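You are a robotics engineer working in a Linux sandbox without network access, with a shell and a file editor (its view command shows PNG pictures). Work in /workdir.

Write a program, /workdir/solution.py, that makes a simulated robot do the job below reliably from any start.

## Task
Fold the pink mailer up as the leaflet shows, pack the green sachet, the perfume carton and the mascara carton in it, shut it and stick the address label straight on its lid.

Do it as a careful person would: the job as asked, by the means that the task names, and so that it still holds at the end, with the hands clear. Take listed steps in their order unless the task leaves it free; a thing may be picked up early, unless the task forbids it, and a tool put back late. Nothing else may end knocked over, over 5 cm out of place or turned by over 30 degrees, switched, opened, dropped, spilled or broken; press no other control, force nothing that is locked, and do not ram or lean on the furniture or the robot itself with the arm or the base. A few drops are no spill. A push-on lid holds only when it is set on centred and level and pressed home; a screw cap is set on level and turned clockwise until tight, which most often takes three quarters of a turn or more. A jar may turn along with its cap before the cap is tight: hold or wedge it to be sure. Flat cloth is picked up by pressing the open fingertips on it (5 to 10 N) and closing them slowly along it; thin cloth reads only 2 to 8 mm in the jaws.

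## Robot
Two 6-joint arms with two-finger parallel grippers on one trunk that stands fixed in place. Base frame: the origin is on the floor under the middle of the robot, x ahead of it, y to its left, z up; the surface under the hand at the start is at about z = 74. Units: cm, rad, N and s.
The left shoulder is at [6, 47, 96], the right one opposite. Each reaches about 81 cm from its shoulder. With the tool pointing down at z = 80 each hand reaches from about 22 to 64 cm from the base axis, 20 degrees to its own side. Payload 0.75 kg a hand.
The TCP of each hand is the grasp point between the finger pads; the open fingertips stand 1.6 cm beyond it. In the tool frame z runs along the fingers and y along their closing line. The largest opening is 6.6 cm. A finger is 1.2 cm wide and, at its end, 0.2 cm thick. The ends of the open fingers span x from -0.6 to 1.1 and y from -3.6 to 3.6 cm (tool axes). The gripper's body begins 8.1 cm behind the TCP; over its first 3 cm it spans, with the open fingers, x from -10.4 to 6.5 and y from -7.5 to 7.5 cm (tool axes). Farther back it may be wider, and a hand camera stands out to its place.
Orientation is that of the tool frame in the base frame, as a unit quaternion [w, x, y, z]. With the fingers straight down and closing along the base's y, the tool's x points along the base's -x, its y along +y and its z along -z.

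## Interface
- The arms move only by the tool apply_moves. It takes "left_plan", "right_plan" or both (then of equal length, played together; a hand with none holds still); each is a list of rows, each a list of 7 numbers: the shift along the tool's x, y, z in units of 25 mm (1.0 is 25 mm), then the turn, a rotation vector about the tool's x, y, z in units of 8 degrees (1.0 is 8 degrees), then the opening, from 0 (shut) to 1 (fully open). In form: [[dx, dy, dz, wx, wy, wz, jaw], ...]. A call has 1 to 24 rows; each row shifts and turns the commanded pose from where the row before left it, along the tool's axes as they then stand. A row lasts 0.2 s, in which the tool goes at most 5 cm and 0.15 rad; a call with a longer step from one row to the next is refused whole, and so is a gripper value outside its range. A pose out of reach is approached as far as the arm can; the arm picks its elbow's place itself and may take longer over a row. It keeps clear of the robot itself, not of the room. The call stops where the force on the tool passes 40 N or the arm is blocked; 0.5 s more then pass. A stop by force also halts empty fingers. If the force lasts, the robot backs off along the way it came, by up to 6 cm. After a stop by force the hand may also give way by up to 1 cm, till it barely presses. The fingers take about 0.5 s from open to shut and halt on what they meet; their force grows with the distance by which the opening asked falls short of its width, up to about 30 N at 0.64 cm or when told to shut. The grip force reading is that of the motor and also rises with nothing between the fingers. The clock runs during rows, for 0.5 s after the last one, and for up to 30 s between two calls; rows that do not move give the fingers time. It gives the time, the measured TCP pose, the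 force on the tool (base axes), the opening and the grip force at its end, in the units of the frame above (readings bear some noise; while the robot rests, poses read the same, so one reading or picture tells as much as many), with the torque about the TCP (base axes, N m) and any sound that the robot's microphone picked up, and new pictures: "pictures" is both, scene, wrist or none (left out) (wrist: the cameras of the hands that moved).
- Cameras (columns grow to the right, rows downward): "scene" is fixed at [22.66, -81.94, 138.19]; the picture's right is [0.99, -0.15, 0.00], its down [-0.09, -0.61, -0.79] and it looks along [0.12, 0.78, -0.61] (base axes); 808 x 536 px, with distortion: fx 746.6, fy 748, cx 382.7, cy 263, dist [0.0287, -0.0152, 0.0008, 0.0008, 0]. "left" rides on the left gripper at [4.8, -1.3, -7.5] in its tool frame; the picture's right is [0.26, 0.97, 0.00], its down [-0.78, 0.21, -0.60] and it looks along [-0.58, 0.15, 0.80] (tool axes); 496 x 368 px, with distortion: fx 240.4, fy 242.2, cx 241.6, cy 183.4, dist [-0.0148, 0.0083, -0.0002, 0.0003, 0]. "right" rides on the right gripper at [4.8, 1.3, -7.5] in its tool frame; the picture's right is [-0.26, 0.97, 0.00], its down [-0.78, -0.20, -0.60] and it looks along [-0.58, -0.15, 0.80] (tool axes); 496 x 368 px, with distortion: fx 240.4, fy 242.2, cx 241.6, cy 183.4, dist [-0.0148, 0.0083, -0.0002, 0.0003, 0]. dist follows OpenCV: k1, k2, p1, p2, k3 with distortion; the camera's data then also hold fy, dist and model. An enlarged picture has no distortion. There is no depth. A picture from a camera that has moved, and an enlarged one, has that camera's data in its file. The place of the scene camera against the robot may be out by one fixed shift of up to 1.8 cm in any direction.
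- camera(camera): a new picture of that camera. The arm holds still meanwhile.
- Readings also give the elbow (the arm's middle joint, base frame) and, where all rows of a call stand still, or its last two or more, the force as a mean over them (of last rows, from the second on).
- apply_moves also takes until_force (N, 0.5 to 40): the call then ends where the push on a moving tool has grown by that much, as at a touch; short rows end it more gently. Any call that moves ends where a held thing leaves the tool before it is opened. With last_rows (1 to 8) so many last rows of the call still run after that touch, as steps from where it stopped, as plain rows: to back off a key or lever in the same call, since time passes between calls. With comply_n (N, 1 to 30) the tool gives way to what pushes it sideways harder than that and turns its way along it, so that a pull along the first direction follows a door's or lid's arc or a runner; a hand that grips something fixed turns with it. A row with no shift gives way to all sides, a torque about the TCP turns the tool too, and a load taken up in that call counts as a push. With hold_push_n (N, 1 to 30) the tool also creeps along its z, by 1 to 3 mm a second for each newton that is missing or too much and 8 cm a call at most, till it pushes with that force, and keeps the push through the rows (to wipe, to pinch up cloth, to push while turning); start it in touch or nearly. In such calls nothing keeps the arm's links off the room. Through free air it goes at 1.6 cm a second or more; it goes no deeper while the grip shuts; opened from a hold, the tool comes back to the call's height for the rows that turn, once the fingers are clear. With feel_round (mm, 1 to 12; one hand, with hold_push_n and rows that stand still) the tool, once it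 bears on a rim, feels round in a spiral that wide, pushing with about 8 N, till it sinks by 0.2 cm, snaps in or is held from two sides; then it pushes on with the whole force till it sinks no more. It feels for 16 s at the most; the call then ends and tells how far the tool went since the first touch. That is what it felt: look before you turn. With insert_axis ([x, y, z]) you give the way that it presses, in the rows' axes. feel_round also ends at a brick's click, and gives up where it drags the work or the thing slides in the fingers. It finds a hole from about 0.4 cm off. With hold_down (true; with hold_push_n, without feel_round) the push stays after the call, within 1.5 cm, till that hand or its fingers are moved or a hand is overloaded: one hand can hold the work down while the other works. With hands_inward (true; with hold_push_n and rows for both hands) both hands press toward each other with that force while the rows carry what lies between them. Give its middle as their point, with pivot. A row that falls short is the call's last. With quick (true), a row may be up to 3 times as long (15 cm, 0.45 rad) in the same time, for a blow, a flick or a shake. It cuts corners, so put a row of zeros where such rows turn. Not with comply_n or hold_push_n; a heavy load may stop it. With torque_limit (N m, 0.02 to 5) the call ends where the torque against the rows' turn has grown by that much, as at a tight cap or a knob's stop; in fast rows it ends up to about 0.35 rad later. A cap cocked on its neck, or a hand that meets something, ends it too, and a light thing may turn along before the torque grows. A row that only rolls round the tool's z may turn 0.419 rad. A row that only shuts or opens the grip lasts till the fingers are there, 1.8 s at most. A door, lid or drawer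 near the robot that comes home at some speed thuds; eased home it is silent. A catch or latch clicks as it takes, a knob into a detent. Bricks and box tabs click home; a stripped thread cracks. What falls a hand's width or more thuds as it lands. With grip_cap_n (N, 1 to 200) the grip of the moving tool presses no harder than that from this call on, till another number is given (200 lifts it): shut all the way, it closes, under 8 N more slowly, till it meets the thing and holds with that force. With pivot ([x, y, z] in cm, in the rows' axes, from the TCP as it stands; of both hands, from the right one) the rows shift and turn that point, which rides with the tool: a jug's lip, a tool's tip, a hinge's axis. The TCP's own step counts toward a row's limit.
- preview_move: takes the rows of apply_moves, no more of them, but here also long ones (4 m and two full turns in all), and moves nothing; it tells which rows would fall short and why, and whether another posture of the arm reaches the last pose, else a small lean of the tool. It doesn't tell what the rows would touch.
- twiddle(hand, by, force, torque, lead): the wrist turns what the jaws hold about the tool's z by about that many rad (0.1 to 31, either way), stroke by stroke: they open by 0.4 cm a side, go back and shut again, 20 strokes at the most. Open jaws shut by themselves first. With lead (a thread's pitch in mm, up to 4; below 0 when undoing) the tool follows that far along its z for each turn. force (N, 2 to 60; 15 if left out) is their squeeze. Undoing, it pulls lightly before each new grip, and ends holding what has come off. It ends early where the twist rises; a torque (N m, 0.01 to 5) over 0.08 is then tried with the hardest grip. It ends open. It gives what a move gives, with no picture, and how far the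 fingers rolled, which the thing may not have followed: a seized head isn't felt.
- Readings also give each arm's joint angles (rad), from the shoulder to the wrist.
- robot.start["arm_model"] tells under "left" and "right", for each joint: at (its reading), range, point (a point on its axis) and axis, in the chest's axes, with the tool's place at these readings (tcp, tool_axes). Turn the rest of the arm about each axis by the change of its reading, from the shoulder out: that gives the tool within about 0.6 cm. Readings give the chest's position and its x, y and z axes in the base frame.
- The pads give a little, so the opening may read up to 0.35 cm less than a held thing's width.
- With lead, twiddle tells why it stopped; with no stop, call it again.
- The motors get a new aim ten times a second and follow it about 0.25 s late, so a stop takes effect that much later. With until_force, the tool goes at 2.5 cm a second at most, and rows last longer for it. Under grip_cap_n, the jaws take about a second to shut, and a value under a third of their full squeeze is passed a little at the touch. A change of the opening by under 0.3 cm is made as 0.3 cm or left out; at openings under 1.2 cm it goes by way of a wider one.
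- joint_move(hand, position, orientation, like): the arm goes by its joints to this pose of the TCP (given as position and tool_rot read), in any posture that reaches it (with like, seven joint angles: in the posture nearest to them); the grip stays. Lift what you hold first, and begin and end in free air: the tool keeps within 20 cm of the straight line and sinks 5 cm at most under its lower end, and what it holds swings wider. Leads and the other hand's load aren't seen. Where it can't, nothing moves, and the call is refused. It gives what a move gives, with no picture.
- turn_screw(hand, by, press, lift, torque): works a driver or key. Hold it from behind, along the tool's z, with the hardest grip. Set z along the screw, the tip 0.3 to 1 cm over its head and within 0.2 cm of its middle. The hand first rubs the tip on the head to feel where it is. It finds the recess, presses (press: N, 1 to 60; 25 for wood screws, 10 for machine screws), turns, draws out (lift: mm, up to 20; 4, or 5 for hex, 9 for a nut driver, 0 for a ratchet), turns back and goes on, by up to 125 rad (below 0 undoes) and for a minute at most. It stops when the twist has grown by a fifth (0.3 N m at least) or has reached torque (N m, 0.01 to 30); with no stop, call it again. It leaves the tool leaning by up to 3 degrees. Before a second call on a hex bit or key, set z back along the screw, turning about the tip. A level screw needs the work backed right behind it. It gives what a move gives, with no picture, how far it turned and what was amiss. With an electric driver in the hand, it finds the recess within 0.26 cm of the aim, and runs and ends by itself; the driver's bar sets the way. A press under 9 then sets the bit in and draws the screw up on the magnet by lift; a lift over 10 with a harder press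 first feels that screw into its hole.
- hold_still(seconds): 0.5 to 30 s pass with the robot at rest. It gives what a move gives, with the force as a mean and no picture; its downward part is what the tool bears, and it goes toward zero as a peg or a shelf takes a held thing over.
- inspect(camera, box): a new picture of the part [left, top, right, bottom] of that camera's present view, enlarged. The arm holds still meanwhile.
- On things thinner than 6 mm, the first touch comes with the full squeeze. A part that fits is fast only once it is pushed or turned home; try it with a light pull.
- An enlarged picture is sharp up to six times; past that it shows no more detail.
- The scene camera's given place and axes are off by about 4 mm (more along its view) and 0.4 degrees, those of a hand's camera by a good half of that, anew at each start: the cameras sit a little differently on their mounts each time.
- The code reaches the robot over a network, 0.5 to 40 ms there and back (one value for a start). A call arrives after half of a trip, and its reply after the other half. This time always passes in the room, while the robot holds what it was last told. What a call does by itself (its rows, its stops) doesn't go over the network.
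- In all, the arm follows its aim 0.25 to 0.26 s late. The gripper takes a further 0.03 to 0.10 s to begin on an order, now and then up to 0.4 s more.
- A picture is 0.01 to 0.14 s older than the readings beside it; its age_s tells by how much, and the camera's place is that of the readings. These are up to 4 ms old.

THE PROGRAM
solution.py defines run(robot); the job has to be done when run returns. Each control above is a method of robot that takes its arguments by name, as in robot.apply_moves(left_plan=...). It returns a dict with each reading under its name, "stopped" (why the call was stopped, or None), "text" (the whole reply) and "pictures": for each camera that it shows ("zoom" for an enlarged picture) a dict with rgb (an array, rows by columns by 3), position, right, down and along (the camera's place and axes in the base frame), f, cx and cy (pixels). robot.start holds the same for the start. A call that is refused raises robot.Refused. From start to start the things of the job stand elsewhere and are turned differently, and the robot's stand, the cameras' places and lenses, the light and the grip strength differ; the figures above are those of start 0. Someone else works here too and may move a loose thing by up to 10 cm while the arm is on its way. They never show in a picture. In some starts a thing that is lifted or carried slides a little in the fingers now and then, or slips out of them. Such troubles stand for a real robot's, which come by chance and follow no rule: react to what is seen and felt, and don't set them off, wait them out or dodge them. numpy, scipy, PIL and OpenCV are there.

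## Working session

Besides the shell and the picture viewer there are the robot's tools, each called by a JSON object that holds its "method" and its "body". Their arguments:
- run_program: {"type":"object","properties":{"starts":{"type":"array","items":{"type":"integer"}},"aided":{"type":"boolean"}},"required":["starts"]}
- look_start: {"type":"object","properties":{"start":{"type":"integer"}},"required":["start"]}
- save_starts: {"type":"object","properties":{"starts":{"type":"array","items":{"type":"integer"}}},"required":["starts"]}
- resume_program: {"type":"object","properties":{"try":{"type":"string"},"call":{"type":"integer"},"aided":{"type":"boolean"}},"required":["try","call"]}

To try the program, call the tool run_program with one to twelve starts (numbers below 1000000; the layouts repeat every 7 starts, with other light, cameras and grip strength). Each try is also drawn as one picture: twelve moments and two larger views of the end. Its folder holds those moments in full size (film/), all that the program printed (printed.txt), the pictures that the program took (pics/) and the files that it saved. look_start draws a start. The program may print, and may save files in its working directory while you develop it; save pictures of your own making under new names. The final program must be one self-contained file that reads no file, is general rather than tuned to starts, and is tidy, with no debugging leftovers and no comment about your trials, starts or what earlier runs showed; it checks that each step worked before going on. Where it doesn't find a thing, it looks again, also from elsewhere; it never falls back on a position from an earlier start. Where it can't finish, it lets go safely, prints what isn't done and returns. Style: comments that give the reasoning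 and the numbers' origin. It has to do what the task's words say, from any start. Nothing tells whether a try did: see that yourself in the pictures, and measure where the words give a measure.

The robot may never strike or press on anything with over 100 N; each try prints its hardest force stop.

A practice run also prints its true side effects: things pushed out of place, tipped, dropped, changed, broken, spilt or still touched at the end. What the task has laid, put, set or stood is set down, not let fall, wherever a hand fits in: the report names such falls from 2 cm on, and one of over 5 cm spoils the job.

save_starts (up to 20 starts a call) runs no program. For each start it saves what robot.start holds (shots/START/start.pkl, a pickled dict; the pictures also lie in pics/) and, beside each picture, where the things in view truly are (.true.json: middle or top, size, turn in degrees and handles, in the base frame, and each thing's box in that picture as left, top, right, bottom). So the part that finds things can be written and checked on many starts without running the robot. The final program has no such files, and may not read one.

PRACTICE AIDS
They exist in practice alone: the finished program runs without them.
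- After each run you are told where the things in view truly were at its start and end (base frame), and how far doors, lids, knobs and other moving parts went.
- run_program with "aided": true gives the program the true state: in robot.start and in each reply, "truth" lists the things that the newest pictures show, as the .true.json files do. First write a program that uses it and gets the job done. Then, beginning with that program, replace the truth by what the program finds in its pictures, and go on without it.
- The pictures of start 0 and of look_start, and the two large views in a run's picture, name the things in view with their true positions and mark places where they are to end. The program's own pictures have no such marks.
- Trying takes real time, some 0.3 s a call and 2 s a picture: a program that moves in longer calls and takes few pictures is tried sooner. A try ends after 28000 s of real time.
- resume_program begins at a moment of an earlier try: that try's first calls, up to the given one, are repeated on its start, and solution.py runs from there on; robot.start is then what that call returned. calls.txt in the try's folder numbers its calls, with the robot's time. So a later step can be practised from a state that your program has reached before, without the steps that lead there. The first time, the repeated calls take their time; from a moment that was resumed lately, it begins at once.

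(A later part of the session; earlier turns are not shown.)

```bash
cd /workdir/dev && cat p3_view.py p4_belief.py
```

```text
PINK = 0.19         # log(R B / G^2) is about 0.36 on the card and 0 or less on table, block and goods


def pinkness(rgb):
    log = np.log(rgb + 0.04)
    return log[..., 0] - 2 * log[..., 1] + log[..., 2]


def table_colour(picture):
    """The pale table fills the brighter part of a first picture; it gives the camera's gain and cast."""
    rgb = cv2.blur(picture["rgb"].astype(np.float32), (5, 5))[::4, ::4].reshape(-1, 3)
    rgb = rgb[pinkness(rgb / 200) < PINK - 0.07]
    return np.median(rgb[rgb[:, 2] >= np.percentile(rgb[:, 2], 75)], axis=0)


class View:
    """One picture with its camera, and the colour maps that the fitting reads."""

    def __init__(self, picture, white, hand=None, q=None):
        self.hand, self.q, self.spread = hand, q, SHOT_SPREAD * (1 if hand else 0.2)
        self.rgb = picture["rgb"]
        self.eye = np.array(picture["position"], float)
        self.axes = Rotation.from_matrix(np.array([picture[k] for k in ("right", "down", "along")]).T).as_matrix()
        self.given = self.eye, self.axes
        self.focal = vec(picture["f"], picture.get("fy", picture["f"]))
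        self.centre = vec(picture["cx"], picture["cy"])
        self.dist = np.array(picture.get("dist", np.zeros(5)), float)
        self.tone = cv2.GaussianBlur(self.rgb.astype(np.float32), (0, 0), 0.7) / white     # 1 on the lit table
        self.colour = np.dstack([pinkness(self.tone), np.log(self.tone + 0.04).mean(2)])
        self.pink = cv2.GaussianBlur(self.colour[..., 0], (0, 0), 0.8) > PINK
        # The robot is black. Opening keeps the card's own dark cut edges, which are thin, out of its mask.
        bright = self.tone.max(2)
        dark = (bright < 0.31) | ((bright < 0.48) & ~self.pink)
        self.robot = cv2.morphologyEx(dark.astype(np.uint8), cv2.MORPH_OPEN, np.ones((7, 7), np.uint8))
        self.pink &= self.robot == 0
        # Pink speaks for the card and pale grey against it. Dark or coloured things may just stand in front of it.
        bare = np.clip((bright - 0.45) / 0.2, 0, 1) * (self.tone.min(2) > 0.72 * bright)
        self.evidence = (np.where(self.pink, 1, -bare) * (self.robot == 0)).astype(np.float32)
        self.maps = np.dstack([self.colour, self.pink, self.robot]).astype(np.float32)

    def project(self, points):
        """Pixels and depths of base-frame points."""
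        c = (points - self.eye) @ self.axes
        x = c[..., :2] / np.maximum(c[..., 2:], 0.2)
        r2 = np.minimum((x * x).sum(-1, keepdims=True), 2.0)
        k1, k2, p1, p2 = self.dist[:4]
        x = x * (1 + k1 * r2 + k2 * r2 * r2 + 2 * np.clip(x, -2, 2) @ vec(p2, p1)[:, None]) + vec(p2, p1) * r2
        return x * self.focal + self.centre, c[..., 2]

    def rays(self, pixels):
        K = np.array([[self.focal[0], 0, self.centre[0]], [0, self.focal[1], self.centre[1]], [0, 0, 1]])
        x = cv2.undistortPoints(np.asarray(pixels, float).reshape(-1, 1, 2), K, self.dist).reshape(-1, 2)
        return np.c_[x, np.ones(len(x))] @ self.axes.T

    def on_level(self, pixels, z):
        d = self.rays(pixels)
        return self.eye + d * ((z - self.eye[2]) / d[:, 2])[:, None]

    def sample(self, pixels, maps=None):
        p = pixels.astype(np.float32)
        return cv2.remap(self.maps if maps is None else maps, p[..., 0], p[..., 1], cv2.INTER_LINEAR, borderMode=cv2.BORDER_REPLICATE)

    def inside(self, pixels, margin=3):
        h, w = self.rgb.shape[:2]
        return (pixels > margin).all(-1) & (pixels < vec(w - 1 - margin, h - 1 - margin)).all(-1)


def rims_seen(view, state, R, t, panels=None):
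    """The rim points of the faces turned to the camera: number, place, pixel, picture normal, and how
    many pixels a centimetre's shift along each base axis moves them along that normal."""
    bent = np.abs(np.r_[9, state[6:]]) > 0.45       # a crease that is nearly flat shows no edge
    keep = bent[RIM_CREASE]
    k = np.nonzero(keep if panels is None else keep & panels[RIM_PANEL])[0]
    i = RIM_PANEL[k]
    normal = R[i, :, 2]
    P = np.einsum("nij,nj->ni", R[i], RIM_POINT[k]) + t[i]
    facing = ((view.eye - P) * normal).sum(1)
    P += normal * (np.sign(facing) * HALF)[:, None]
    pixel, depth = view.project(P)
    ok = (depth > 2) & view.inside(pixel) & (np.abs(facing) > 0.1 * norm(view.eye - P, axis=1))
    ok[ok] = ~hidden(R, t, view.eye, P[ok], i[ok])
    k, i, normal, P, pixel, depth = (x[ok] for x in (k, i, normal, P, pixel, depth))
    out = np.einsum("nij,nj->ni", R[i], RIM_OUT[k])
    plane = np.cross(np.cross(normal, out), P - view.eye)
    plane *= np.sign((plane * out).sum(1))[:, None]
    n = (plane @ view.axes)[:, :2]
    size = norm(n, axis=1)[:, None]
    return k, P, pixel, n / size, plane / size * (view.focal[0] / depth)[:, None]


def find_edges(view, pixel, n, reach):
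    """For each rim point the offset along n of the likeliest edge with pink on its inner side (nan: none)."""
    span = int(min(reach.max(), 40)) + 6
    steps = np.arange(-span, span + 1.0)
    line = pixel[:, None] + steps[:, None] * n[:, None]
    across = n[:, None, ::-1] * vec(1, -1)
    seen = sum(view.sample(line + a * across) for a in (-1.5, 0, 1.5)) / 3
    change = seen[:, 2:, :2] - seen[:, :-2, :2]
    strength = np.hypot(np.minimum(change[..., 0], 0) * 1.3, change[..., 1])
    a, b, c = strength[:, 1:-3], strength[:, 2:-2], strength[:, 3:-1]
    steps = steps[3:-3]
    good = (b > a) & (b >= c) & (b > 0.045) & (seen[:, :-6, 2] > 0.6) & (seen[:, 6:, 3] < 0.3)
    good &= (np.abs(steps) < reach[:, None]) & view.inside(line[:, 3:-3])
    merit = np.where(good, np.minimum(b, 0.15) * np.exp(-1.5 * (steps / reach[:, None]) ** 2), 0)
    rows, best = np.arange(len(pixel)), merit.argmax(1)
    a, b, c = a[rows, best], b[rows, best], c[rows, best]
    offset = steps[best] + 0.5 * (a - c) / np.minimum(a - 2 * b + c, -1e-6)
    return np.where(merit[rows, best] > 0, offset, np.nan), seen[:, span, 3] > 0.3


class Probe:
    """Scores a state of the mailer against one view, in square centimetres of card explained."""

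    def __init__(self, view, centre):
        stride = 4 if view.hand is None else 8      # rays about 0.6 cm apart where they meet the card
        pixels = np.argwhere(view.evidence[::stride, ::stride] != 0)[:, ::-1] * stride
        rays = view.rays(pixels)
        near = norm(np.cross(rays, centre - view.eye), axis=1) < 38 * norm(rays, axis=1)
        self.view, self.rays = view, rays[near].T.astype(np.float32)
        self.votes = view.evidence[pixels[near, 1], pixels[near, 0]] / 3

    def area(self, R, t):
        """The evidence inside the model's silhouette: each panel covers a cone of rays."""
        covered = np.zeros(len(self.votes), bool)
        for outline, axes, shift in zip(OUTLINE, R, t):
            corners = outline @ axes.T + shift - self.view.eye
            walls = np.cross(corners, np.roll(corners, -1, 0))
            covered |= (walls * np.sign(walls[0] @ corners.mean(0))).astype(np.float32).dot(self.rays).min(0) > 0
        return self.votes @ covered

    def rims(self, state, R, t, panels):
        """The length of rim that lies on an edge, less the share that would by chance."""
        _, P, pixel, n, _ = rims_seen(self.view, state, R, t, panels)
        if len(P) == 0:
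            return 0
        reach = np.clip(0.25 * self.view.focal[0] / norm(P - self.view.eye, axis=1), 2.5, 7)
        offset, behind_robot = find_edges(self.view, pixel, n, reach)
        return RIM_SPACING * (np.nan_to_num(1 - 0.5 * (offset / reach) ** 2) - 0.4)[~behind_robot].sum()


# What is estimated: the mailer's state, the scene camera's offset, and for each arm six joint
# offsets, its mount on the stand and its camera's mount on the gripper.
BOX, SCENE = slice(0, 22), slice(22, 28)
ARM = {"left": slice(28, 46), "right": slice(46, 64)}
SIZE = 64
ARM_SPREAD = np.r_[rad([1.0, 0.4, 0.4, 3, 3, 3]), 0.7, 0.4, 0.3, rad([0.35, 0.35, 0.1]), [0.2] * 3, rad([0.15] * 3)]
SCENE_SPREAD = np.r_[[1.2] * 3, rad([0.4] * 3)]
SHOT_SPREAD = np.r_[[0.1] * 3, rad([0.25] * 3)]    # noise of the readings that place one picture
# Outline of the left hand's open fingertips as its camera sees them (the right hand's is its mirror image).
FINGER_OUTLINE = np.array([[[1.38, 4.27, -0.97], [0.83, 3.22, 1.65], [-0.19, 3.22, 1.65], [-0.78, 3.24, -0.97]],
                           [[-1.06, -3.58, -0.97], [-0.2, -3.35, 1.65], [0.86, -3.36, 1.65], [1.38, -4.47, -0.97]]])


def true_chain(hand, q, x):
    """chain() with the arm's estimated errors."""
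    e = x[ARM[hand]]
    p, R, points, axes = chain(hand, q + e[:6])
    B, S = rotv(e[9:12]), SHOULDER[hand]
    return S + e[6:9] + B @ (p - S), B @ R, S + e[6:9] + (points - S) @ B.T, axes @ B.T


def aim(view, x, jitter=np.zeros(6)):
    """Put the view's camera where the estimate x has it; gives how its shift and turn depend on x."""
    J = np.zeros((6, SIZE))
    if view.hand is None:
        eye, axes = view.given[0] + x[SCENE][:3], rotv(x[SCENE][3:]) @ view.given[1]
        J[:, SCENE] = np.eye(6)
    else:
        p0, R0 = chain(view.hand, view.q)[:2]
        p, R, points, spin = true_chain(view.hand, view.q, x)
        mount = x[ARM[view.hand]][12:]
        eye = p + R @ ((view.given[0] - p0) @ R0 + mount[:3])
        axes = R @ rotv(mount[3:]) @ R0.T @ view.given[1]
        I, O = np.eye(3), np.zeros((3, 3))
        J[:, ARM[view.hand]] = np.block([[np.cross(spin, eye - points).T, I, np.cross(I, eye - points[0]).T, R, O],
                                         [spin.T, O, I, O, R]])
    view.eye, view.axes = eye + jitter[:3], rotv(jitter[3:]) @ axes
    return J


def solve_robustly(J, r, sigma, tolerance, info, pull):
    """A least-squares step that heeds the prior (info, pull) and discounts residuals beyond the tolerance."""
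    step = np.zeros(len(pull))
    for _ in range(4):
        w = 1 / (sigma ** 2 * (1 + ((r - J @ step) / tolerance) ** 2) ** 2)
        H = J.T @ (J * w[:, None]) + info
        step = np.linalg.solve(H, J.T @ (w * r) + info @ pull)
    return step, H


def climb(merit, start, strides):
    """Hill-climb on x, y and yaw, the first three numbers; a stride of 1 cm goes with 3 degrees.

    The shifts run along the thing's own axes, as do the ridges in the merit of a long outline."""
    best = merit(start)
    for stride in strides:
        moves = np.r_[np.eye(3, len(start)), -np.eye(3, len(start))] * stride
        moves[:, :3] = moves[:, :3] @ rz(start[2]).T * (1, 1, rad(3))
        for _ in range(8):
            merits = [merit(start + move) for move in moves]
            if max(merits) <= best:
                break
            best, start = max(merits), start + moves[np.argmax(merits)]
    return best, start


def slide(probes, state, strides):
    """The state moved over the table to where its silhouettes fit best."""
    def merit(candidate):
        R, t = placed(candidate)
        return sum(probe.area(R, t) for probe in probes) - 0.5 * norm((candidate - state)[:3] * (1, 1, 19))

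    return climb(merit, state, strides)[1]


def best_match(views, maps, level, shapes):
    """Score (cm^2) and x, y, yaw of the best fit of flat (outline, weight) shapes to maps seen on a level plane."""
    cell, half = 0.5, 64
    xs, ys = np.arange(-10, 90, cell), np.arange(-65, 65, cell)
    grid = np.dstack([*np.meshgrid(xs, ys), np.full((len(ys), len(xs)), TABLE + level)])
    evidence = np.zeros(grid.shape[:2], np.float32)
    for view, image in zip(views, maps):
        pixel, depth = view.project(grid)
        evidence += view.sample(pixel, image) * (view.inside(pixel) & (depth > 2))
    best = (-np.inf,)
    for yaw in rad(np.arange(-180, 180, 4)):
        pattern = np.zeros((2 * half + 1, 2 * half + 1), np.float32)
        for outline, weight in shapes:
            cv2.fillPoly(pattern, [np.round(((outline @ rz(yaw).T)[:, :2] / cell + half) * 16).astype(np.int32)], weight, shift=4)
        _, score, _, (i, j) = cv2.minMaxLoc(cv2.filter2D(evidence, -1, pattern, borderType=cv2.BORDER_CONSTANT))
        best = max(best, (score, xs[i], ys[j], yaw))
    return best[0] * cell ** 2, vec(*best[1:])


def sweep(probes, state, panel, angles, expected):
    """The state with one fold at the best of these angles; where nothing shows, that is the expected one."""
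    def merit(candidate):
        R, t = placed(candidate)
        seen = sum(probe.area(R, t) + probe.rims(candidate, R, t, CARRIES[panel]) for probe in probes)
        return seen - 3 * np.log1p((deg(candidate[5 + panel] - expected) / 15) ** 2)

    return max((np.r_[state[:5 + panel], angle, state[6 + panel:]] for angle in angles), key=merit)


class Belief:
    """Mean and covariance of all that is estimated, updated from the card's edges in the pictures."""

    def __init__(self):
        self.x = np.zeros(SIZE)
        self.slack = np.r_[5, 5, 0.3, 0.01, 1e-4, 1e-4, [2e-3] * 16]      # how far the state may drift between looks
        self.cov = np.diag(np.r_[self.slack, SCENE_SPREAD, ARM_SPREAD, ARM_SPREAD] ** 2)
        self.worked = {}        # the folds that were worked on since they were last seen, with their angles then

    def expect(self, panel, angle):
        """A fold has been worked on: it should be at this angle, but may have stayed where it was."""
        self.worked.setdefault(panel, self.x[5 + panel])
        self.x[5 + panel], self.slack[5 + panel] = angle, rad(3)

    def settle(self, panel, angle):
        """A fold is locked at this angle by its neighbours."""
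        self.worked.pop(panel, None)
        self.x[5 + panel], self.slack[5 + panel] = angle, rad(0.7)

    def track(self, views):
        """Search for the mailer's place and for the folds that were worked on, then fit everything."""
        back = INDEX["back"]
        if self.slack[5 + back] > rad(1):       # while it is loose, any touch swings the tall lid by centimetres
            self.expect(back, self.x[5 + back])
        spread = self.slack.copy()
        spread[[5 + panel for panel in self.worked]] = rad(15)
        self.cov[BOX], self.cov[:, BOX] = 0, 0
        self.cov[BOX, BOX] = np.diag(spread ** 2)
        for view in views:
            aim(view, self.x)
        probes = [Probe(view, vec(*self.x[:2], TABLE)) for view in views]
        guess = self.x.copy()
        guess[BOX] = slide(probes, guess[BOX], (3, 1.5, 0.7, 0.35))
        for lap in range(min(len(self.worked), 2)):
            for panel, before in sorted(self.worked.items()):
                ends = (before, self.x[5 + panel]) if lap == 0 else (guess[5 + panel],)
                angles = np.arange(max(min(ends) - rad(24), -rad(16)), min(max(ends) + rad(25), np.pi), rad(4))
                guess[BOX] = sweep(probes, guess[BOX], panel, angles, self.x[5 + panel])
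            guess[BOX] = slide(probes, guess[BOX], (0.7, 0.35))
        self.x, self.cov = self.fit(views, guess)
        doubt = np.sqrt(np.diag(self.cov))
        self.worked = {panel: before for panel, before in self.worked.items() if doubt[5 + panel] > rad(5)}

    def unseen(self):
        """Whether a fold that was worked on has not shown yet. A side wall's narrow top seldom does, nor need it."""
        return any(not NAMES[panel].endswith(("top", "inner")) for panel in self.worked)

    def sight_fingers(self, view):
        """The open fingertips show how the camera sits on the gripper."""
        a, b = FINGER_OUTLINE[:, :-1].reshape(-1, 1, 3), FINGER_OUTLINE[:, 1:].reshape(-1, 1, 3)
        mirror = vec(1, SIDE[view.hand], 1)
        points = (a + (b - a) * np.linspace(0.2, 0.8, 6)[:, None]).reshape(-1, 3) * mirror
        along = np.repeat((b - a)[:, 0], 6, 0) * mirror
        grey = cv2.GaussianBlur(view.rgb.astype(np.float32).mean(2), (0, 0), 1.0)
        info, x = np.linalg.inv(self.cov), self.x.copy()
        mount = slice(ARM[view.hand].stop - 6, ARM[view.hand].stop)
        for reach in (16, 10, 5, 3):
            aim(view, x)
            p, R = true_chain(view.hand, view.q, x)[:2]
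            P = p + points @ R.T
            pixel, depth = view.project(P)
            plane = np.cross(P - view.eye, along @ R.T) * SIDE[view.hand]
            n = (plane @ view.axes)[:, :2]
            size = norm(n, axis=1)[:, None]
            g = plane / size * (view.focal[0] / depth)[:, None]
            steps = np.arange(-reach, reach + 0.1, 0.25)
            seen = view.sample(pixel[:, None] + steps[:, None] * (n / size)[:, None], grey)
            rise = seen[:, 8:] - seen[:, :-8]
            ok = rise.max(1) > 12
            J = np.zeros((ok.sum(), SIZE))
            J[:, mount] = -np.c_[g @ R, np.cross(P - view.eye, g) @ R][ok]
            step, H = solve_robustly(J, steps[4:-4][rise.argmax(1)][ok], 2.0, reach, info, self.x - x)
            x += step
        self.x, self.cov = x, np.linalg.inv(H)

    def fit(self, views, guess=None, jitters=None, reaches=(0.8, 0.6, 0.4, 0.3, 0.2, 0.2)):
        """Gauss-Newton on the rims from the guess on; reaches (cm) is how far each round looks for an edge."""
        total = SIZE + 6 * len(views)
        info = np.diag(np.r_[np.zeros(SIZE), np.concatenate([v.spread for v in views]) ** -2.0])
        info[:SIZE, :SIZE] = np.linalg.inv(self.cov)
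        prior = np.r_[self.x, np.zeros(total - SIZE)]
        x = prior.copy()
        if guess is not None:
            x[:SIZE] = guess
        if jitters is not None:
            x[SIZE:] = np.ravel(jitters)
        for reach in reaches:
            R, t = placed(x[BOX])
            spin, pivot = np.einsum("nij,nj->ni", R, AXIS)[1:], (np.einsum("nij,nj->ni", R, HINGE) + t)[1:]
            rows = []
            for number, view in enumerate(views):
                own = slice(SIZE + 6 * number, SIZE + 6 * number + 6)
                camera = aim(view, x[:SIZE], x[own])
                k, P, pixel, n, g = rims_seen(view, x[BOX], R, t)
                if len(k) == 0:
                    continue
                scale = view.focal[0] / norm(P - view.eye, axis=1)
                span = np.clip(reach * scale, 2.5, 30)
                offset = find_edges(view, pixel, n, span)[0]
                ok = ~np.isnan(offset)
                k, P, g, scale, span, offset = (a[ok] for a in (k, P, g, scale, span, offset))
                J = np.zeros((len(k), total))
                J[:, own] = -np.c_[g, np.cross(P - view.eye, g)]
                J[:, :SIZE] = J[:, own] @ camera
                turn = np.cross(P - t[0], g)
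                J[:, :6] = np.c_[g[:, :2], turn[:, 2], g[:, 2], turn[:, :2]]
                J[:, 6:22] = (np.cross(P, g) @ spin.T - g @ np.cross(spin, pivot).T) * CARRIES[1:, RIM_PANEL[k]].T
                # Neighbouring points share their errors, so each counts as several times less sure than it is.
                rows.append((J, offset, np.hypot(1.2, 0.08 * scale) * np.where(RIM_CREASE[k] > 0, 2, 1), 0.6 * span))
            if not rows:
                return self.x, self.cov
            step, H = solve_robustly(*(np.concatenate(column) for column in zip(*rows)), info, prior - x)
            x += step
        return x[:SIZE], np.linalg.inv(H)[:SIZE, :SIZE]

    def swivel(self, view, limit):
        """The turn of a camera that best lays the model's outline on the pink region."""
        aim(view, self.x)
        P, _, n = rims_seen(view, self.x[BOX], *placed(self.x[BOX]))[1:4]
        evidence = cv2.GaussianBlur(view.evidence, (0, 0), 3)
        start, best = view.axes, (0, np.zeros(3))
        if len(P) > 10:
            for turn in rad(list(product(np.arange(-limit, limit + 1), np.arange(-limit, limit + 1), (-6, -3, 0, 3, 6)))):
                view.axes = start @ rotv(turn)
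                pixel = view.project(P)[0]
                inner, outer = view.sample(np.array([pixel - 4 * n, pixel + 4 * n]), evidence)
                best = max(best, ((inner - outer)[view.inside(pixel)].sum(), start @ turn), key=lambda b: b[0])
        return np.r_[0, 0, 0, best[1]]
```

```bash
cd /workdir/dev && cat p4b_things.py p5_rig.py p5b_park.py
```

```text
BLOCK_TOP, FEEDER_TOP, LID_TOP = 2.4, 7.5, 6.5      # heights above the table
LABEL_LENGTH, LABEL_WIDTH, LABEL_OVERHANG = 8.5, 6.0, 2.8

# tint tells a good's colour from a = log(R / G), b = log(B / G) and the brightness g, all relative to the table.
# The limits lie between the colours of the goods and the wooden block's a, b = 0.11, -0.16; glare pales the
# yellow carton toward the sachet's green, but also makes it brighter than the sachet ever is.
# shapes lists how a good may be met: (width between the jaws, length, height) and the level that it rises from.
Good = namedtuple("Good", "name tint shapes")
SACHET = Good("green sachet", lambda a, b, g: (a < ramp(g, (0.8, 1.04), (0.055, 0.02))) & (-0.32 < b) & (b < -0.07) & (g < 1.04),
              [((0.5, 6, 6), BLOCK_TOP), ((6, 8, 0.6), BLOCK_TOP), ((6, 8, 0.6), 0)])
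PERFUME = Good("perfume carton", lambda a, b, g: (b < np.where(g > 1.1, -0.25, -0.36)) & (-0.08 < a) & (a < 0.45),
               [((2.8, 7.5, 1.7), BLOCK_TOP), ((2.8, 7.5, 1.7), 0)])
MASCARA = Good("mascara carton", lambda a, b, g: (b - a > 0.3) & (a < -0.08),
               [((2, 9, 1.7), BLOCK_TOP), ((2, 9, 1.7), 0)])
Sight = namedtuple("Sight", "top yaw size")        # middle of the upper face, direction of the width, shape


def patches(mask):
    """The outlines of a mask's patches of over 40 pixels, the largest first."""
    outlines = cv2.findContours(mask.astype(np.uint8), cv2.RETR_EXTERNAL, cv2.CHAIN_APPROX_SIMPLE)[0]
    return sorted((o for o in outlines if cv2.contourArea(o) > 40), key=cv2.contourArea, reverse=True)


def good_evidence(view, good):
    """1 on the good's colour and -1 on wood and card. Grey counts a little against the good, unless it lies
    within a coloured patch's hull: there it is glare or print. The robot may hide anything, and counts 0."""
    tone = cv2.GaussianBlur(view.tone, (0, 0), 0.7)
    log = np.log(tone + 0.04)
    a, b = log[..., 0] - log[..., 1], log[..., 2] - log[..., 1]
    lit = view.tone.max(2) > 0.38
    own = good.tint(a, b, np.where(view.rgb[..., 0] > 248, 1.2, tone[..., 1])) & lit
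    hulls = np.zeros(own.shape, np.uint8)
    for outline in patches(own):
        cv2.fillConvexPoly(hulls, cv2.convexHull(outline), 1)
    ground = (np.hypot(a - 0.11, b + 0.16) < 0.08) | view.pink
    return (np.select([own, ground, hulls > 0], [1, -1, 0.6], -0.3) * lit).astype(np.float32)


def within_outline(view, image, corners):
    """The sum of an image over the silhouette of a convex body, and the number of pixels in that."""
    pixel, depth = view.project(corners)
    low, high = (np.clip(end, 0, image.shape[::-1]).astype(int) for end in (pixel.min(0), pixel.max(0) + 2))
    if depth.min() < 1 or (high <= low).any():
        return 0.0, 0
    mask = np.zeros((high - low)[::-1], np.uint8)
    cv2.fillConvexPoly(mask, cv2.convexHull(np.round((pixel - low) * 16).astype(np.int32)), 1, shift=4)
    return (image[low[1]:high[1], low[0]:high[0]] * mask).sum(), mask.sum()


def locate_good(views, good):
    """Where a good lies, or None. The first view proposes places, and all views judge the silhouettes."""
    maps = [good_evidence(view, good) for view in views]
    best, sight = 0, None
    for outline, (size, level) in product(patches(maps[0] > 0)[:5], good.shapes):
        box = np.array(list(product((-0.5, 0.5), (-0.5, 0.5), (0, 1)))) * size

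        def sums(pose, grown=1.0):
            corners = box * (grown, grown, 1) @ rz(pose[2]).T + (*pose[:2], TABLE + level)
            return np.array([within_outline(view, image, corners) for view, image in zip(views, maps)])

        def merit(pose):
            return sums(pose)[:, 0].sum()

        x, y, _ = views[0].on_level(cv2.minAreaRect(outline)[0], TABLE + level + 0.7 * size[2])[0]
        if not (19 < x < 66 and -60 < y < 25):      # the part of the table that the right hand reaches
            continue
        turns = [climb(merit, vec(x, y, yaw), (0.8,)) for yaw in rad(np.arange(-80, 90, 20))]
        score, pose = climb(merit, max(turns, key=lambda turn: turn[0])[1], (2, 1, 0.5, 0.25, 0.1))
        agreement, area = sums(pose)[0]
        around, ring = sums(pose, 1.6)[0] - (agreement, area)
        if (around < -0.45 * ring) == (level > 0):      # wood all round tells the level better than the size does
            score *= 1.3
        if score > best and agreement > 0.2 * area > 0:
            yaw = (pose[2] + np.pi / 2) % np.pi - np.pi / 2
            best, sight = score, Sight(vec(*pose[:2], TABLE + level + size[2]), yaw, size)
    return sight


def rectangle(near, far, half_width):
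    return np.array([(near, -half_width, 0), (far, -half_width, 0), (far, half_width, 0), (near, half_width, 0)], float)


def fit_label(views, maps, level, border, start=None):
    """Share of a perfect match, and x, y, yaw of the label, from maps that are 1 on it and -1 on what it lies on.

    border is a rectangle of that ground round the label's middle."""
    label = rectangle(-LABEL_LENGTH / 2, LABEL_LENGTH / 2, LABEL_WIDTH / 2)
    if start is None:
        start = best_match(views, maps, level, [(border, -1), (label, 0.5)])[1]
    grid = np.array(list(product(np.arange(-7.1, 7.2, 0.2), np.arange(-5.1, 5.2, 0.2), [0])))
    on_label, on_border = (((grid >= shape.min(0)) & (grid <= shape.max(0))).all(1) for shape in (label, border))
    on_border &= ~on_label
    weight = np.where(on_label, 1.0, -1.0)[on_label | on_border]
    grid = grid[on_label | on_border]

    def seen(pose):
        points = grid @ rz(pose[2]).T + (*pose[:2], TABLE + level)
        pixels = [view.project(points)[0][None] for view in views]
        return weight * np.mean([(view.sample(p, image) * view.inside(p))[0] for view, image, p in zip(views, maps, pixels)], axis=0)

    pose = climb(lambda pose: seen(pose).sum(), start, (1, 0.5, 0.25, 0.1))[1]
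    return min(seen(pose)[weight > 0].mean(), seen(pose)[weight < 0].mean()), pose


def locate_label(view, fingers):
    """The label is a pale patch with the dark feeder on three sides; yaw points away from its free end."""
    bright = cv2.morphologyEx(view.tone.mean(2), cv2.MORPH_CLOSE, np.ones((5, 5), np.uint8))      # wipes out the print
    image = (np.clip((bright - 0.6) / 0.15, -1, 1) * ~fingers).astype(np.float32)
    border = rectangle(LABEL_OVERHANG + 0.4 - LABEL_LENGTH / 2, LABEL_LENGTH / 2 + 2, LABEL_WIDTH / 2 + 1.6)
    share, pose = fit_label([view], [image], FEEDER_TOP, border)
    return pose if share > 0.55 else None


class Blocked(Exception):
    """The robot stopped a move before its end."""


# A waypoint in the base frame: the place midway between the fingertips, the tool's axes, the opening,
# the push wanted on the surroundings (N), and the most the tips may travel in a row on the way there.
Way = namedtuple("Way", "tip R jaw push step")


class Rig:
    """Moves the true fingertips along waypoints, through the estimated errors of the arms."""

    def __init__(self, robot):
        self.robot, self.last, self.belief, self.clicks = robot, robot.start, Belief(), 0
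        self.white = {name: table_colour(picture) for name, picture in robot.start["pictures"].items()}
        self.fingers, self.empty_grip = True, 0.0       # both are the left hand's, measured by calibrate()
        self.command = {hand: read_pose(self.last, hand) for hand in HANDS}
        self.jaw = dict.fromkeys(HANDS, 1.0)
        self.q, self.lag, self.way, self.rows = {}, {}, {}, {}
        self.drop_plans()

    def drop_plans(self):
        """Forget what is queued; the next waypoints start from where the hands are."""
        for hand in HANDS:
            self.q[hand], self.lag[hand], self.rows[hand] = read_joints(self.last, hand), np.zeros(6), []
            self.way[hand] = Way(*self.pose(hand), self.jaw[hand], np.zeros(3), 1)

    def pose(self, hand):
        p, R = true_chain(hand, read_joints(self.last, hand), self.belief.x)[:2]
        return p + R @ TIP, R

    def frame(self):
        x, y, yaw = self.belief.x[:3]
        return vec(x, y, TABLE), rz(yaw)

    def folds(self, hand):
        """The fold angles in degrees, those of the side panels being the ones on this hand's side."""
        return {name.replace(hand + " ", ""): deg(self.belief.x[5 + i]) for i, name in enumerate(NAMES) if i}

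    def width(self, hand):
        return self.last[hand + "_grip_width"]

    def expect(self, hand, **folds):
        for name, angle in folds.items():
            self.belief.expect(panel_index(hand, name.replace("_", " ")), rad(angle))

    def settle(self, hand, **folds):
        for name, angle in folds.items():
            self.belief.settle(panel_index(hand, name.replace("_", " ")), rad(angle))

    def expect_pose(self, pose):
        self.belief.x[:3] = pose

    def at(self, hand, place, lean, jaw, finger=0, push=(0, 0, 0), step=4.0, frame=None):
        """A waypoint in the mailer's frame, mirrored so that one description serves both hands.

        place and push are (toward the lid, toward this hand's side, up from the table). lean is
        (azimuth, tilt, roll) as for tool(), the azimuth counted from the lid's direction toward the
        other hand's side. finger 1 or -1 puts that finger's tip at the place; with roll 90, finger 1
        is the lower one."""
        origin, B = frame or self.frame()
        s = SIDE[hand]
        mirror = np.diag([1, s, 1])
        R = B @ mirror @ (tool(*lean) if isinstance(lean, tuple) else lean) @ mirror
        tip = origin + B @ (vec(*place) * (1, s, 1)) - R[:, 1] * s * finger * HALF_OPEN * jaw
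        return Way(tip, R, jaw, B @ (vec(*push) * (1, s, 1)), step)

    def motor_angles(self, hand, tip, R):
        """The joint readings at which the true fingertips are at this pose."""
        e = self.belief.x[ARM[hand]]
        B, S = rotv(e[9:12]), SHOULDER[hand]
        for _ in range(3):      # where a wrist joint ends on its stop, the lean gives way and the tips keep their place
            q = joints(hand, S + (tip - R @ TIP - S - e[6:9]) @ B, B.T @ R) - e[:6]
            past = (abs(q) > 2.6) & (q * self.q[hand] < -5)     # just past a stop: stay there rather than spin round
            q = np.clip(q - 2 * np.pi * np.sign(q) * past, LOWEST, HIGHEST)
            p, R = true_chain(hand, q, self.belief.x)[:2]
            miss = norm(p + R @ TIP - tip)
            if miss < 0.05:
                break
        if miss > 3:
            self.drop_plans()
            raise Blocked(f"the {hand} hand cannot reach {tip.round(1)}")
        return q

    def add_row(self, hand, tip, R, jaw, push):
        q = self.motor_angles(hand, tip, R)
        # Friction leaves each joint behind its command by LAG, and a push bends it by torque / STIFFNESS.
        self.lag[hand] = np.clip(self.lag[hand] + 2 * (q - self.q[hand]), -LAG, LAG)
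        self.q[hand] = q
        points, axes = chain(hand, q)[2:]
        bent = q + self.lag[hand] - SAG + np.cross(axes, (tip - points) / 100) @ push / STIFFNESS
        goal = chain(hand, np.clip(bent, LOWEST, HIGHEST))[:2]
        self.rows[hand].append((*goal, float(jaw)))

    def queue(self, hand, path):
        """The tips go in straight lines. The tool turns as the joints would, which keeps the wrist in its range."""
        for b in path:
            a = self.way[hand]
            start, end = self.motor_angles(hand, a.tip, a.R), self.motor_angles(hand, b.tip, b.R)

            def axes(t):
                return true_chain(hand, start + (end - start) * t, self.belief.x)[1]

            turn = max(6 * norm(logr(axes(t / 6).T @ axes((t + 1) / 6))) for t in range(6))
            count = int(max(norm(b.tip - a.tip) / b.step, turn / 0.135, abs(end - start).max() / 0.25, norm(b.push - a.push) / 8) - 1e-6) + 1
            for t in np.arange(1, count + 1) / count:
                tip, jaw, push = (u + (v - u) * t for u, v in ((a.tip, b.tip), (a.jaw, b.jaw), (a.push, b.push)))
                self.add_row(hand, tip, axes(t), np.clip(jaw, 0, 1), push)
            self.way[hand] = b

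    def plan(self, ways):
        """Queue {hand: waypoints}; the hands set out together, after all that was queued before."""
        for hand, path in ways.items():
            self.queue(hand, path)
        self.pause(0)

    def pause(self, rows):
        length = max(map(len, self.rows.values())) + rows
        for hand, queued in self.rows.items():
            queued += [queued[-1] if queued else (*self.command[hand], float(self.way[hand].jaw))] * (length - len(queued))

    def call(self, name, **arguments):
        reply = getattr(self.robot, name)(**arguments)
        self.last = {**self.last, "pictures": {}, **reply}
        self.clicks += sum(line.count("click") for line in reply["text"].splitlines() if line.startswith("heard"))
        return reply

    def steps_to(self, goals):
        """Rows that take both commanded poses to these, split so that none passes 5 cm or 0.15 rad."""
        moves = {hand: (goals[hand][0] - p, logr(A.T @ goals[hand][1])) for hand, (p, A) in self.command.items()}
        parts = int(max(max(norm(shift) / 4.9, norm(turn) / 0.148) for shift, turn in moves.values())) + 1
        rows = [{hand: [*map(float, shift @ self.command[hand][1] @ rotv(turn * i / parts) / 2.5 / parts),
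                        *map(float, deg(turn) / 8 / parts), goals[hand][2]] for hand, (shift, turn) in moves.items()} for i in range(parts)]
        return rows

    def play(self, pictures=None, chunk=24, carrying=False, insist=False, **options):
        """Send the queued rows. A picture is up to 0.14 s older than its readings, so a still row precedes it."""
        self.pause(1 if pictures else 0)
        todo = [dict(zip(HANDS, goals)) for goals in zip(*(self.rows[hand] for hand in HANDS))]
        self.rows, slides = {hand: [] for hand in HANDS}, 0
        while todo:
            rows, done, before = [], [], self.command
            for goals in todo:
                more = self.steps_to(goals)
                if rows and len(rows) + len(more) > chunk:
                    break
                rows += more
                done.append(len(rows))
                self.command = {hand: goals[hand][:2] for hand in HANDS}
            if pictures and len(done) == len(todo):
                options["pictures"] = pictures
            try:
                reply = self.call("apply_moves", **{hand + "_plan": [row[hand] for row in rows] for hand in HANDS}, **options)
            except self.robot.Refused as refusal:
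                self.command = before
                self.drop_plans()
                raise Blocked(str(refusal))
            trouble = reply["stopped"] or ("out of reach" in reply["text"] and "a pose was out of reach")
            stop = re.search(r"stopped in row (\d+)", reply["text"])
            last = min(int(stop[1]), len(rows)) if stop else len(rows)
            self.jaw = {hand: rows[max(last - 1, 0)][hand][6] for hand in HANDS}
            if trouble:
                # After a stop the robot takes the measured poses as the commanded ones.
                self.command = {hand: read_pose(self.last, hand) for hand in HANDS}
                done, slides = [n for n in done if n < last], slides + 1
                # Card that slides between the fingers while it is being folded is no mishap: go on from here.
                if carrying or slides > 4 or not ("left the tool" in trouble or insist and slides < 3):
                    self.drop_plans()
                    raise Blocked(trouble)
            todo = todo[len(done):]

    def views(self):
        """The newest pictures by camera, each aimed as the estimate has it."""
        views = {name: View(picture, self.white[name], *((name, read_joints(self.last, name)) if name in HANDS else ()))
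                 for name, picture in self.last["pictures"].items()}
        for view in views.values():
            aim(view, self.belief.x)
        return views

    def glance(self, **options):
        """Finish the queued moves and take pictures."""
        self.play("both", **options)
        return self.views()

    def look(self, **options):
        """Finish the queued moves and bring the estimate of the mailer up to date."""
        self.belief.track(list(self.glance(**options).values()))


class Unfinished(Exception):
    """A step of the job could not be done."""


OTHER = {"left": "right", "right": "left"}
# Place and lean from which each hand's camera sees the whole box, clear of the open lid and of the goods;
# the second pair looks from further forward, for what the first does not show.
OUTLOOKS = (((-2, 23, 17), (90, 8, 0)), ((-7, 18, 19), (70, 0, 0)))
CALIBRATION_POSES = (((4, 13, 16), (90, 15, 90)), ((4, 12, 14), (90, 60, 170)), ((2, 14, 15), (90, 8, 0)))


def rise(rig, hand, height):
    """Waypoints that let a push off gently and then lift the hand."""
    way = rig.way[hand]
    return [way._replace(tip=way.tip + UP * z, push=np.zeros(3), step=step) for z, step in ((1, 1), (height, 3))]


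def park(rig, place=OUTLOOKS[0][0], lean=OUTLOOKS[0][1]):
    """Lift both hands over the walls, take them out to their sides before they turn, and look."""
    origin, axes = rig.frame()
    for hand in HANDS:
        u, v, z = (rig.way[hand].tip - origin) @ axes * (1, SIDE[hand], 1)
        if z < 9 or rig.way[hand].push.any():
            rig.queue(hand, rise(rig, hand, max(10 - z, 1)))
        if v < 17:
            clear = rig.at(hand, (u + 0.5 * (place[0] - u) * (u < 5), 17, max(z, 13)), lean, 1)
            rig.queue(hand, [rig.way[hand]._replace(tip=clear.tip, step=4)])
        rig.queue(hand, [rig.at(hand, place, lean, 1)])
    rig.look()


def back_off(rig, upward):
    """After a stop: ease the grips and draw the fingers back along their own length, or else straight up."""
    for hand in HANDS:
        way = rig.way[hand]._replace(jaw=min(1, (rig.width(hand) + 2) / (2 * HALF_OPEN)), push=np.zeros(3))
        rig.queue(hand, [way, way, way, way._replace(tip=way.tip + UP + (4 * UP if upward else -5 * way.R[:, 2]), step=1.5)])
    rig.play(grip_cap_n=200)


def withdraw(rig, blocked=False):
    """Park and look, also after a stop. A fold that was worked on and does not show calls for a second outlook."""
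    for stops in range(blocked, 5):
        try:
            if stops:
                back_off(rig, upward=stops % 2 == 0)
            park(rig)
            if rig.belief.unseen():
                park(rig, *OUTLOOKS[1])
            return
        except Blocked as stop:
            print("stopped while withdrawing:", stop)
    raise Unfinished("the hands could not be taken clear")


def achieve(rig, goal, done, *steps, tries=3):
    """Do the steps, each from the parked hands, until done() confirms the goal in a fresh look."""
    for _ in range(tries):
        try:
            for step in steps:
                step(rig)
                withdraw(rig)
        except Blocked as stop:
            print(f"trouble with {goal}: {stop}")
            withdraw(rig, blocked=True)
        if done():
            return
    raise Unfinished(goal)


def calibrate(rig):
    """Find the flat blank. Its known outline, seen in several postures, gives the errors of arms and cameras."""
    belief, views = rig.belief, rig.views()
    for hand in HANDS:
        belief.sight_fingers(views[hand])
    for spread in (14, 26, None):
        views = list(views.values())
        for view in views:
            aim(view, belief.x)
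        area, belief.x[:3] = best_match(views, [view.evidence for view in views], 2 * HALF, [(outline, 1) for outline in OUTLINE])
        if area > 500:      # half of the blank's area, seen by one camera
            break
        if spread is None:
            raise Unfinished("finding the mailer")
        rig.plan({hand: [rig.at(hand, (38, spread, 24), (90, 0, 0), 1, frame=(TABLE * UP, np.eye(3)))] for hand in HANDS})
        views = rig.glance()
    # The hands' cameras start out up to 9 degrees from where they are read, so they are turned onto the blank first.
    turns = [belief.swivel(view, 9 if view.hand else 2) for view in views]
    belief.x, belief.cov = belief.fit(views, None, turns, (1.5, 1.2, 1, 0.8, 0.6, 0.4, 0.3, 0.2, 0.2))
    for place, lean in CALIBRATION_POSES:
        rig.plan({hand: [rig.at(hand, place, lean, 1, frame=(rig.frame()[0], np.eye(3)))] for hand in HANDS})
        views = rig.glance()
        rig.fingers &= views["left"].robot > 0
        views = list(views.values())
        belief.x, belief.cov = belief.fit(views, None, [belief.swivel(view, 4) for view in views])
    rig.fingers = cv2.dilate(rig.fingers.astype(np.uint8), np.ones((9, 9), np.uint8)) > 0
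    rig.plan({"left": [rig.way["left"]._replace(jaw=0)]})
    rig.pause(4)
    rig.play()
    rig.empty_grip = rig.last["left_gripper_force"]
```

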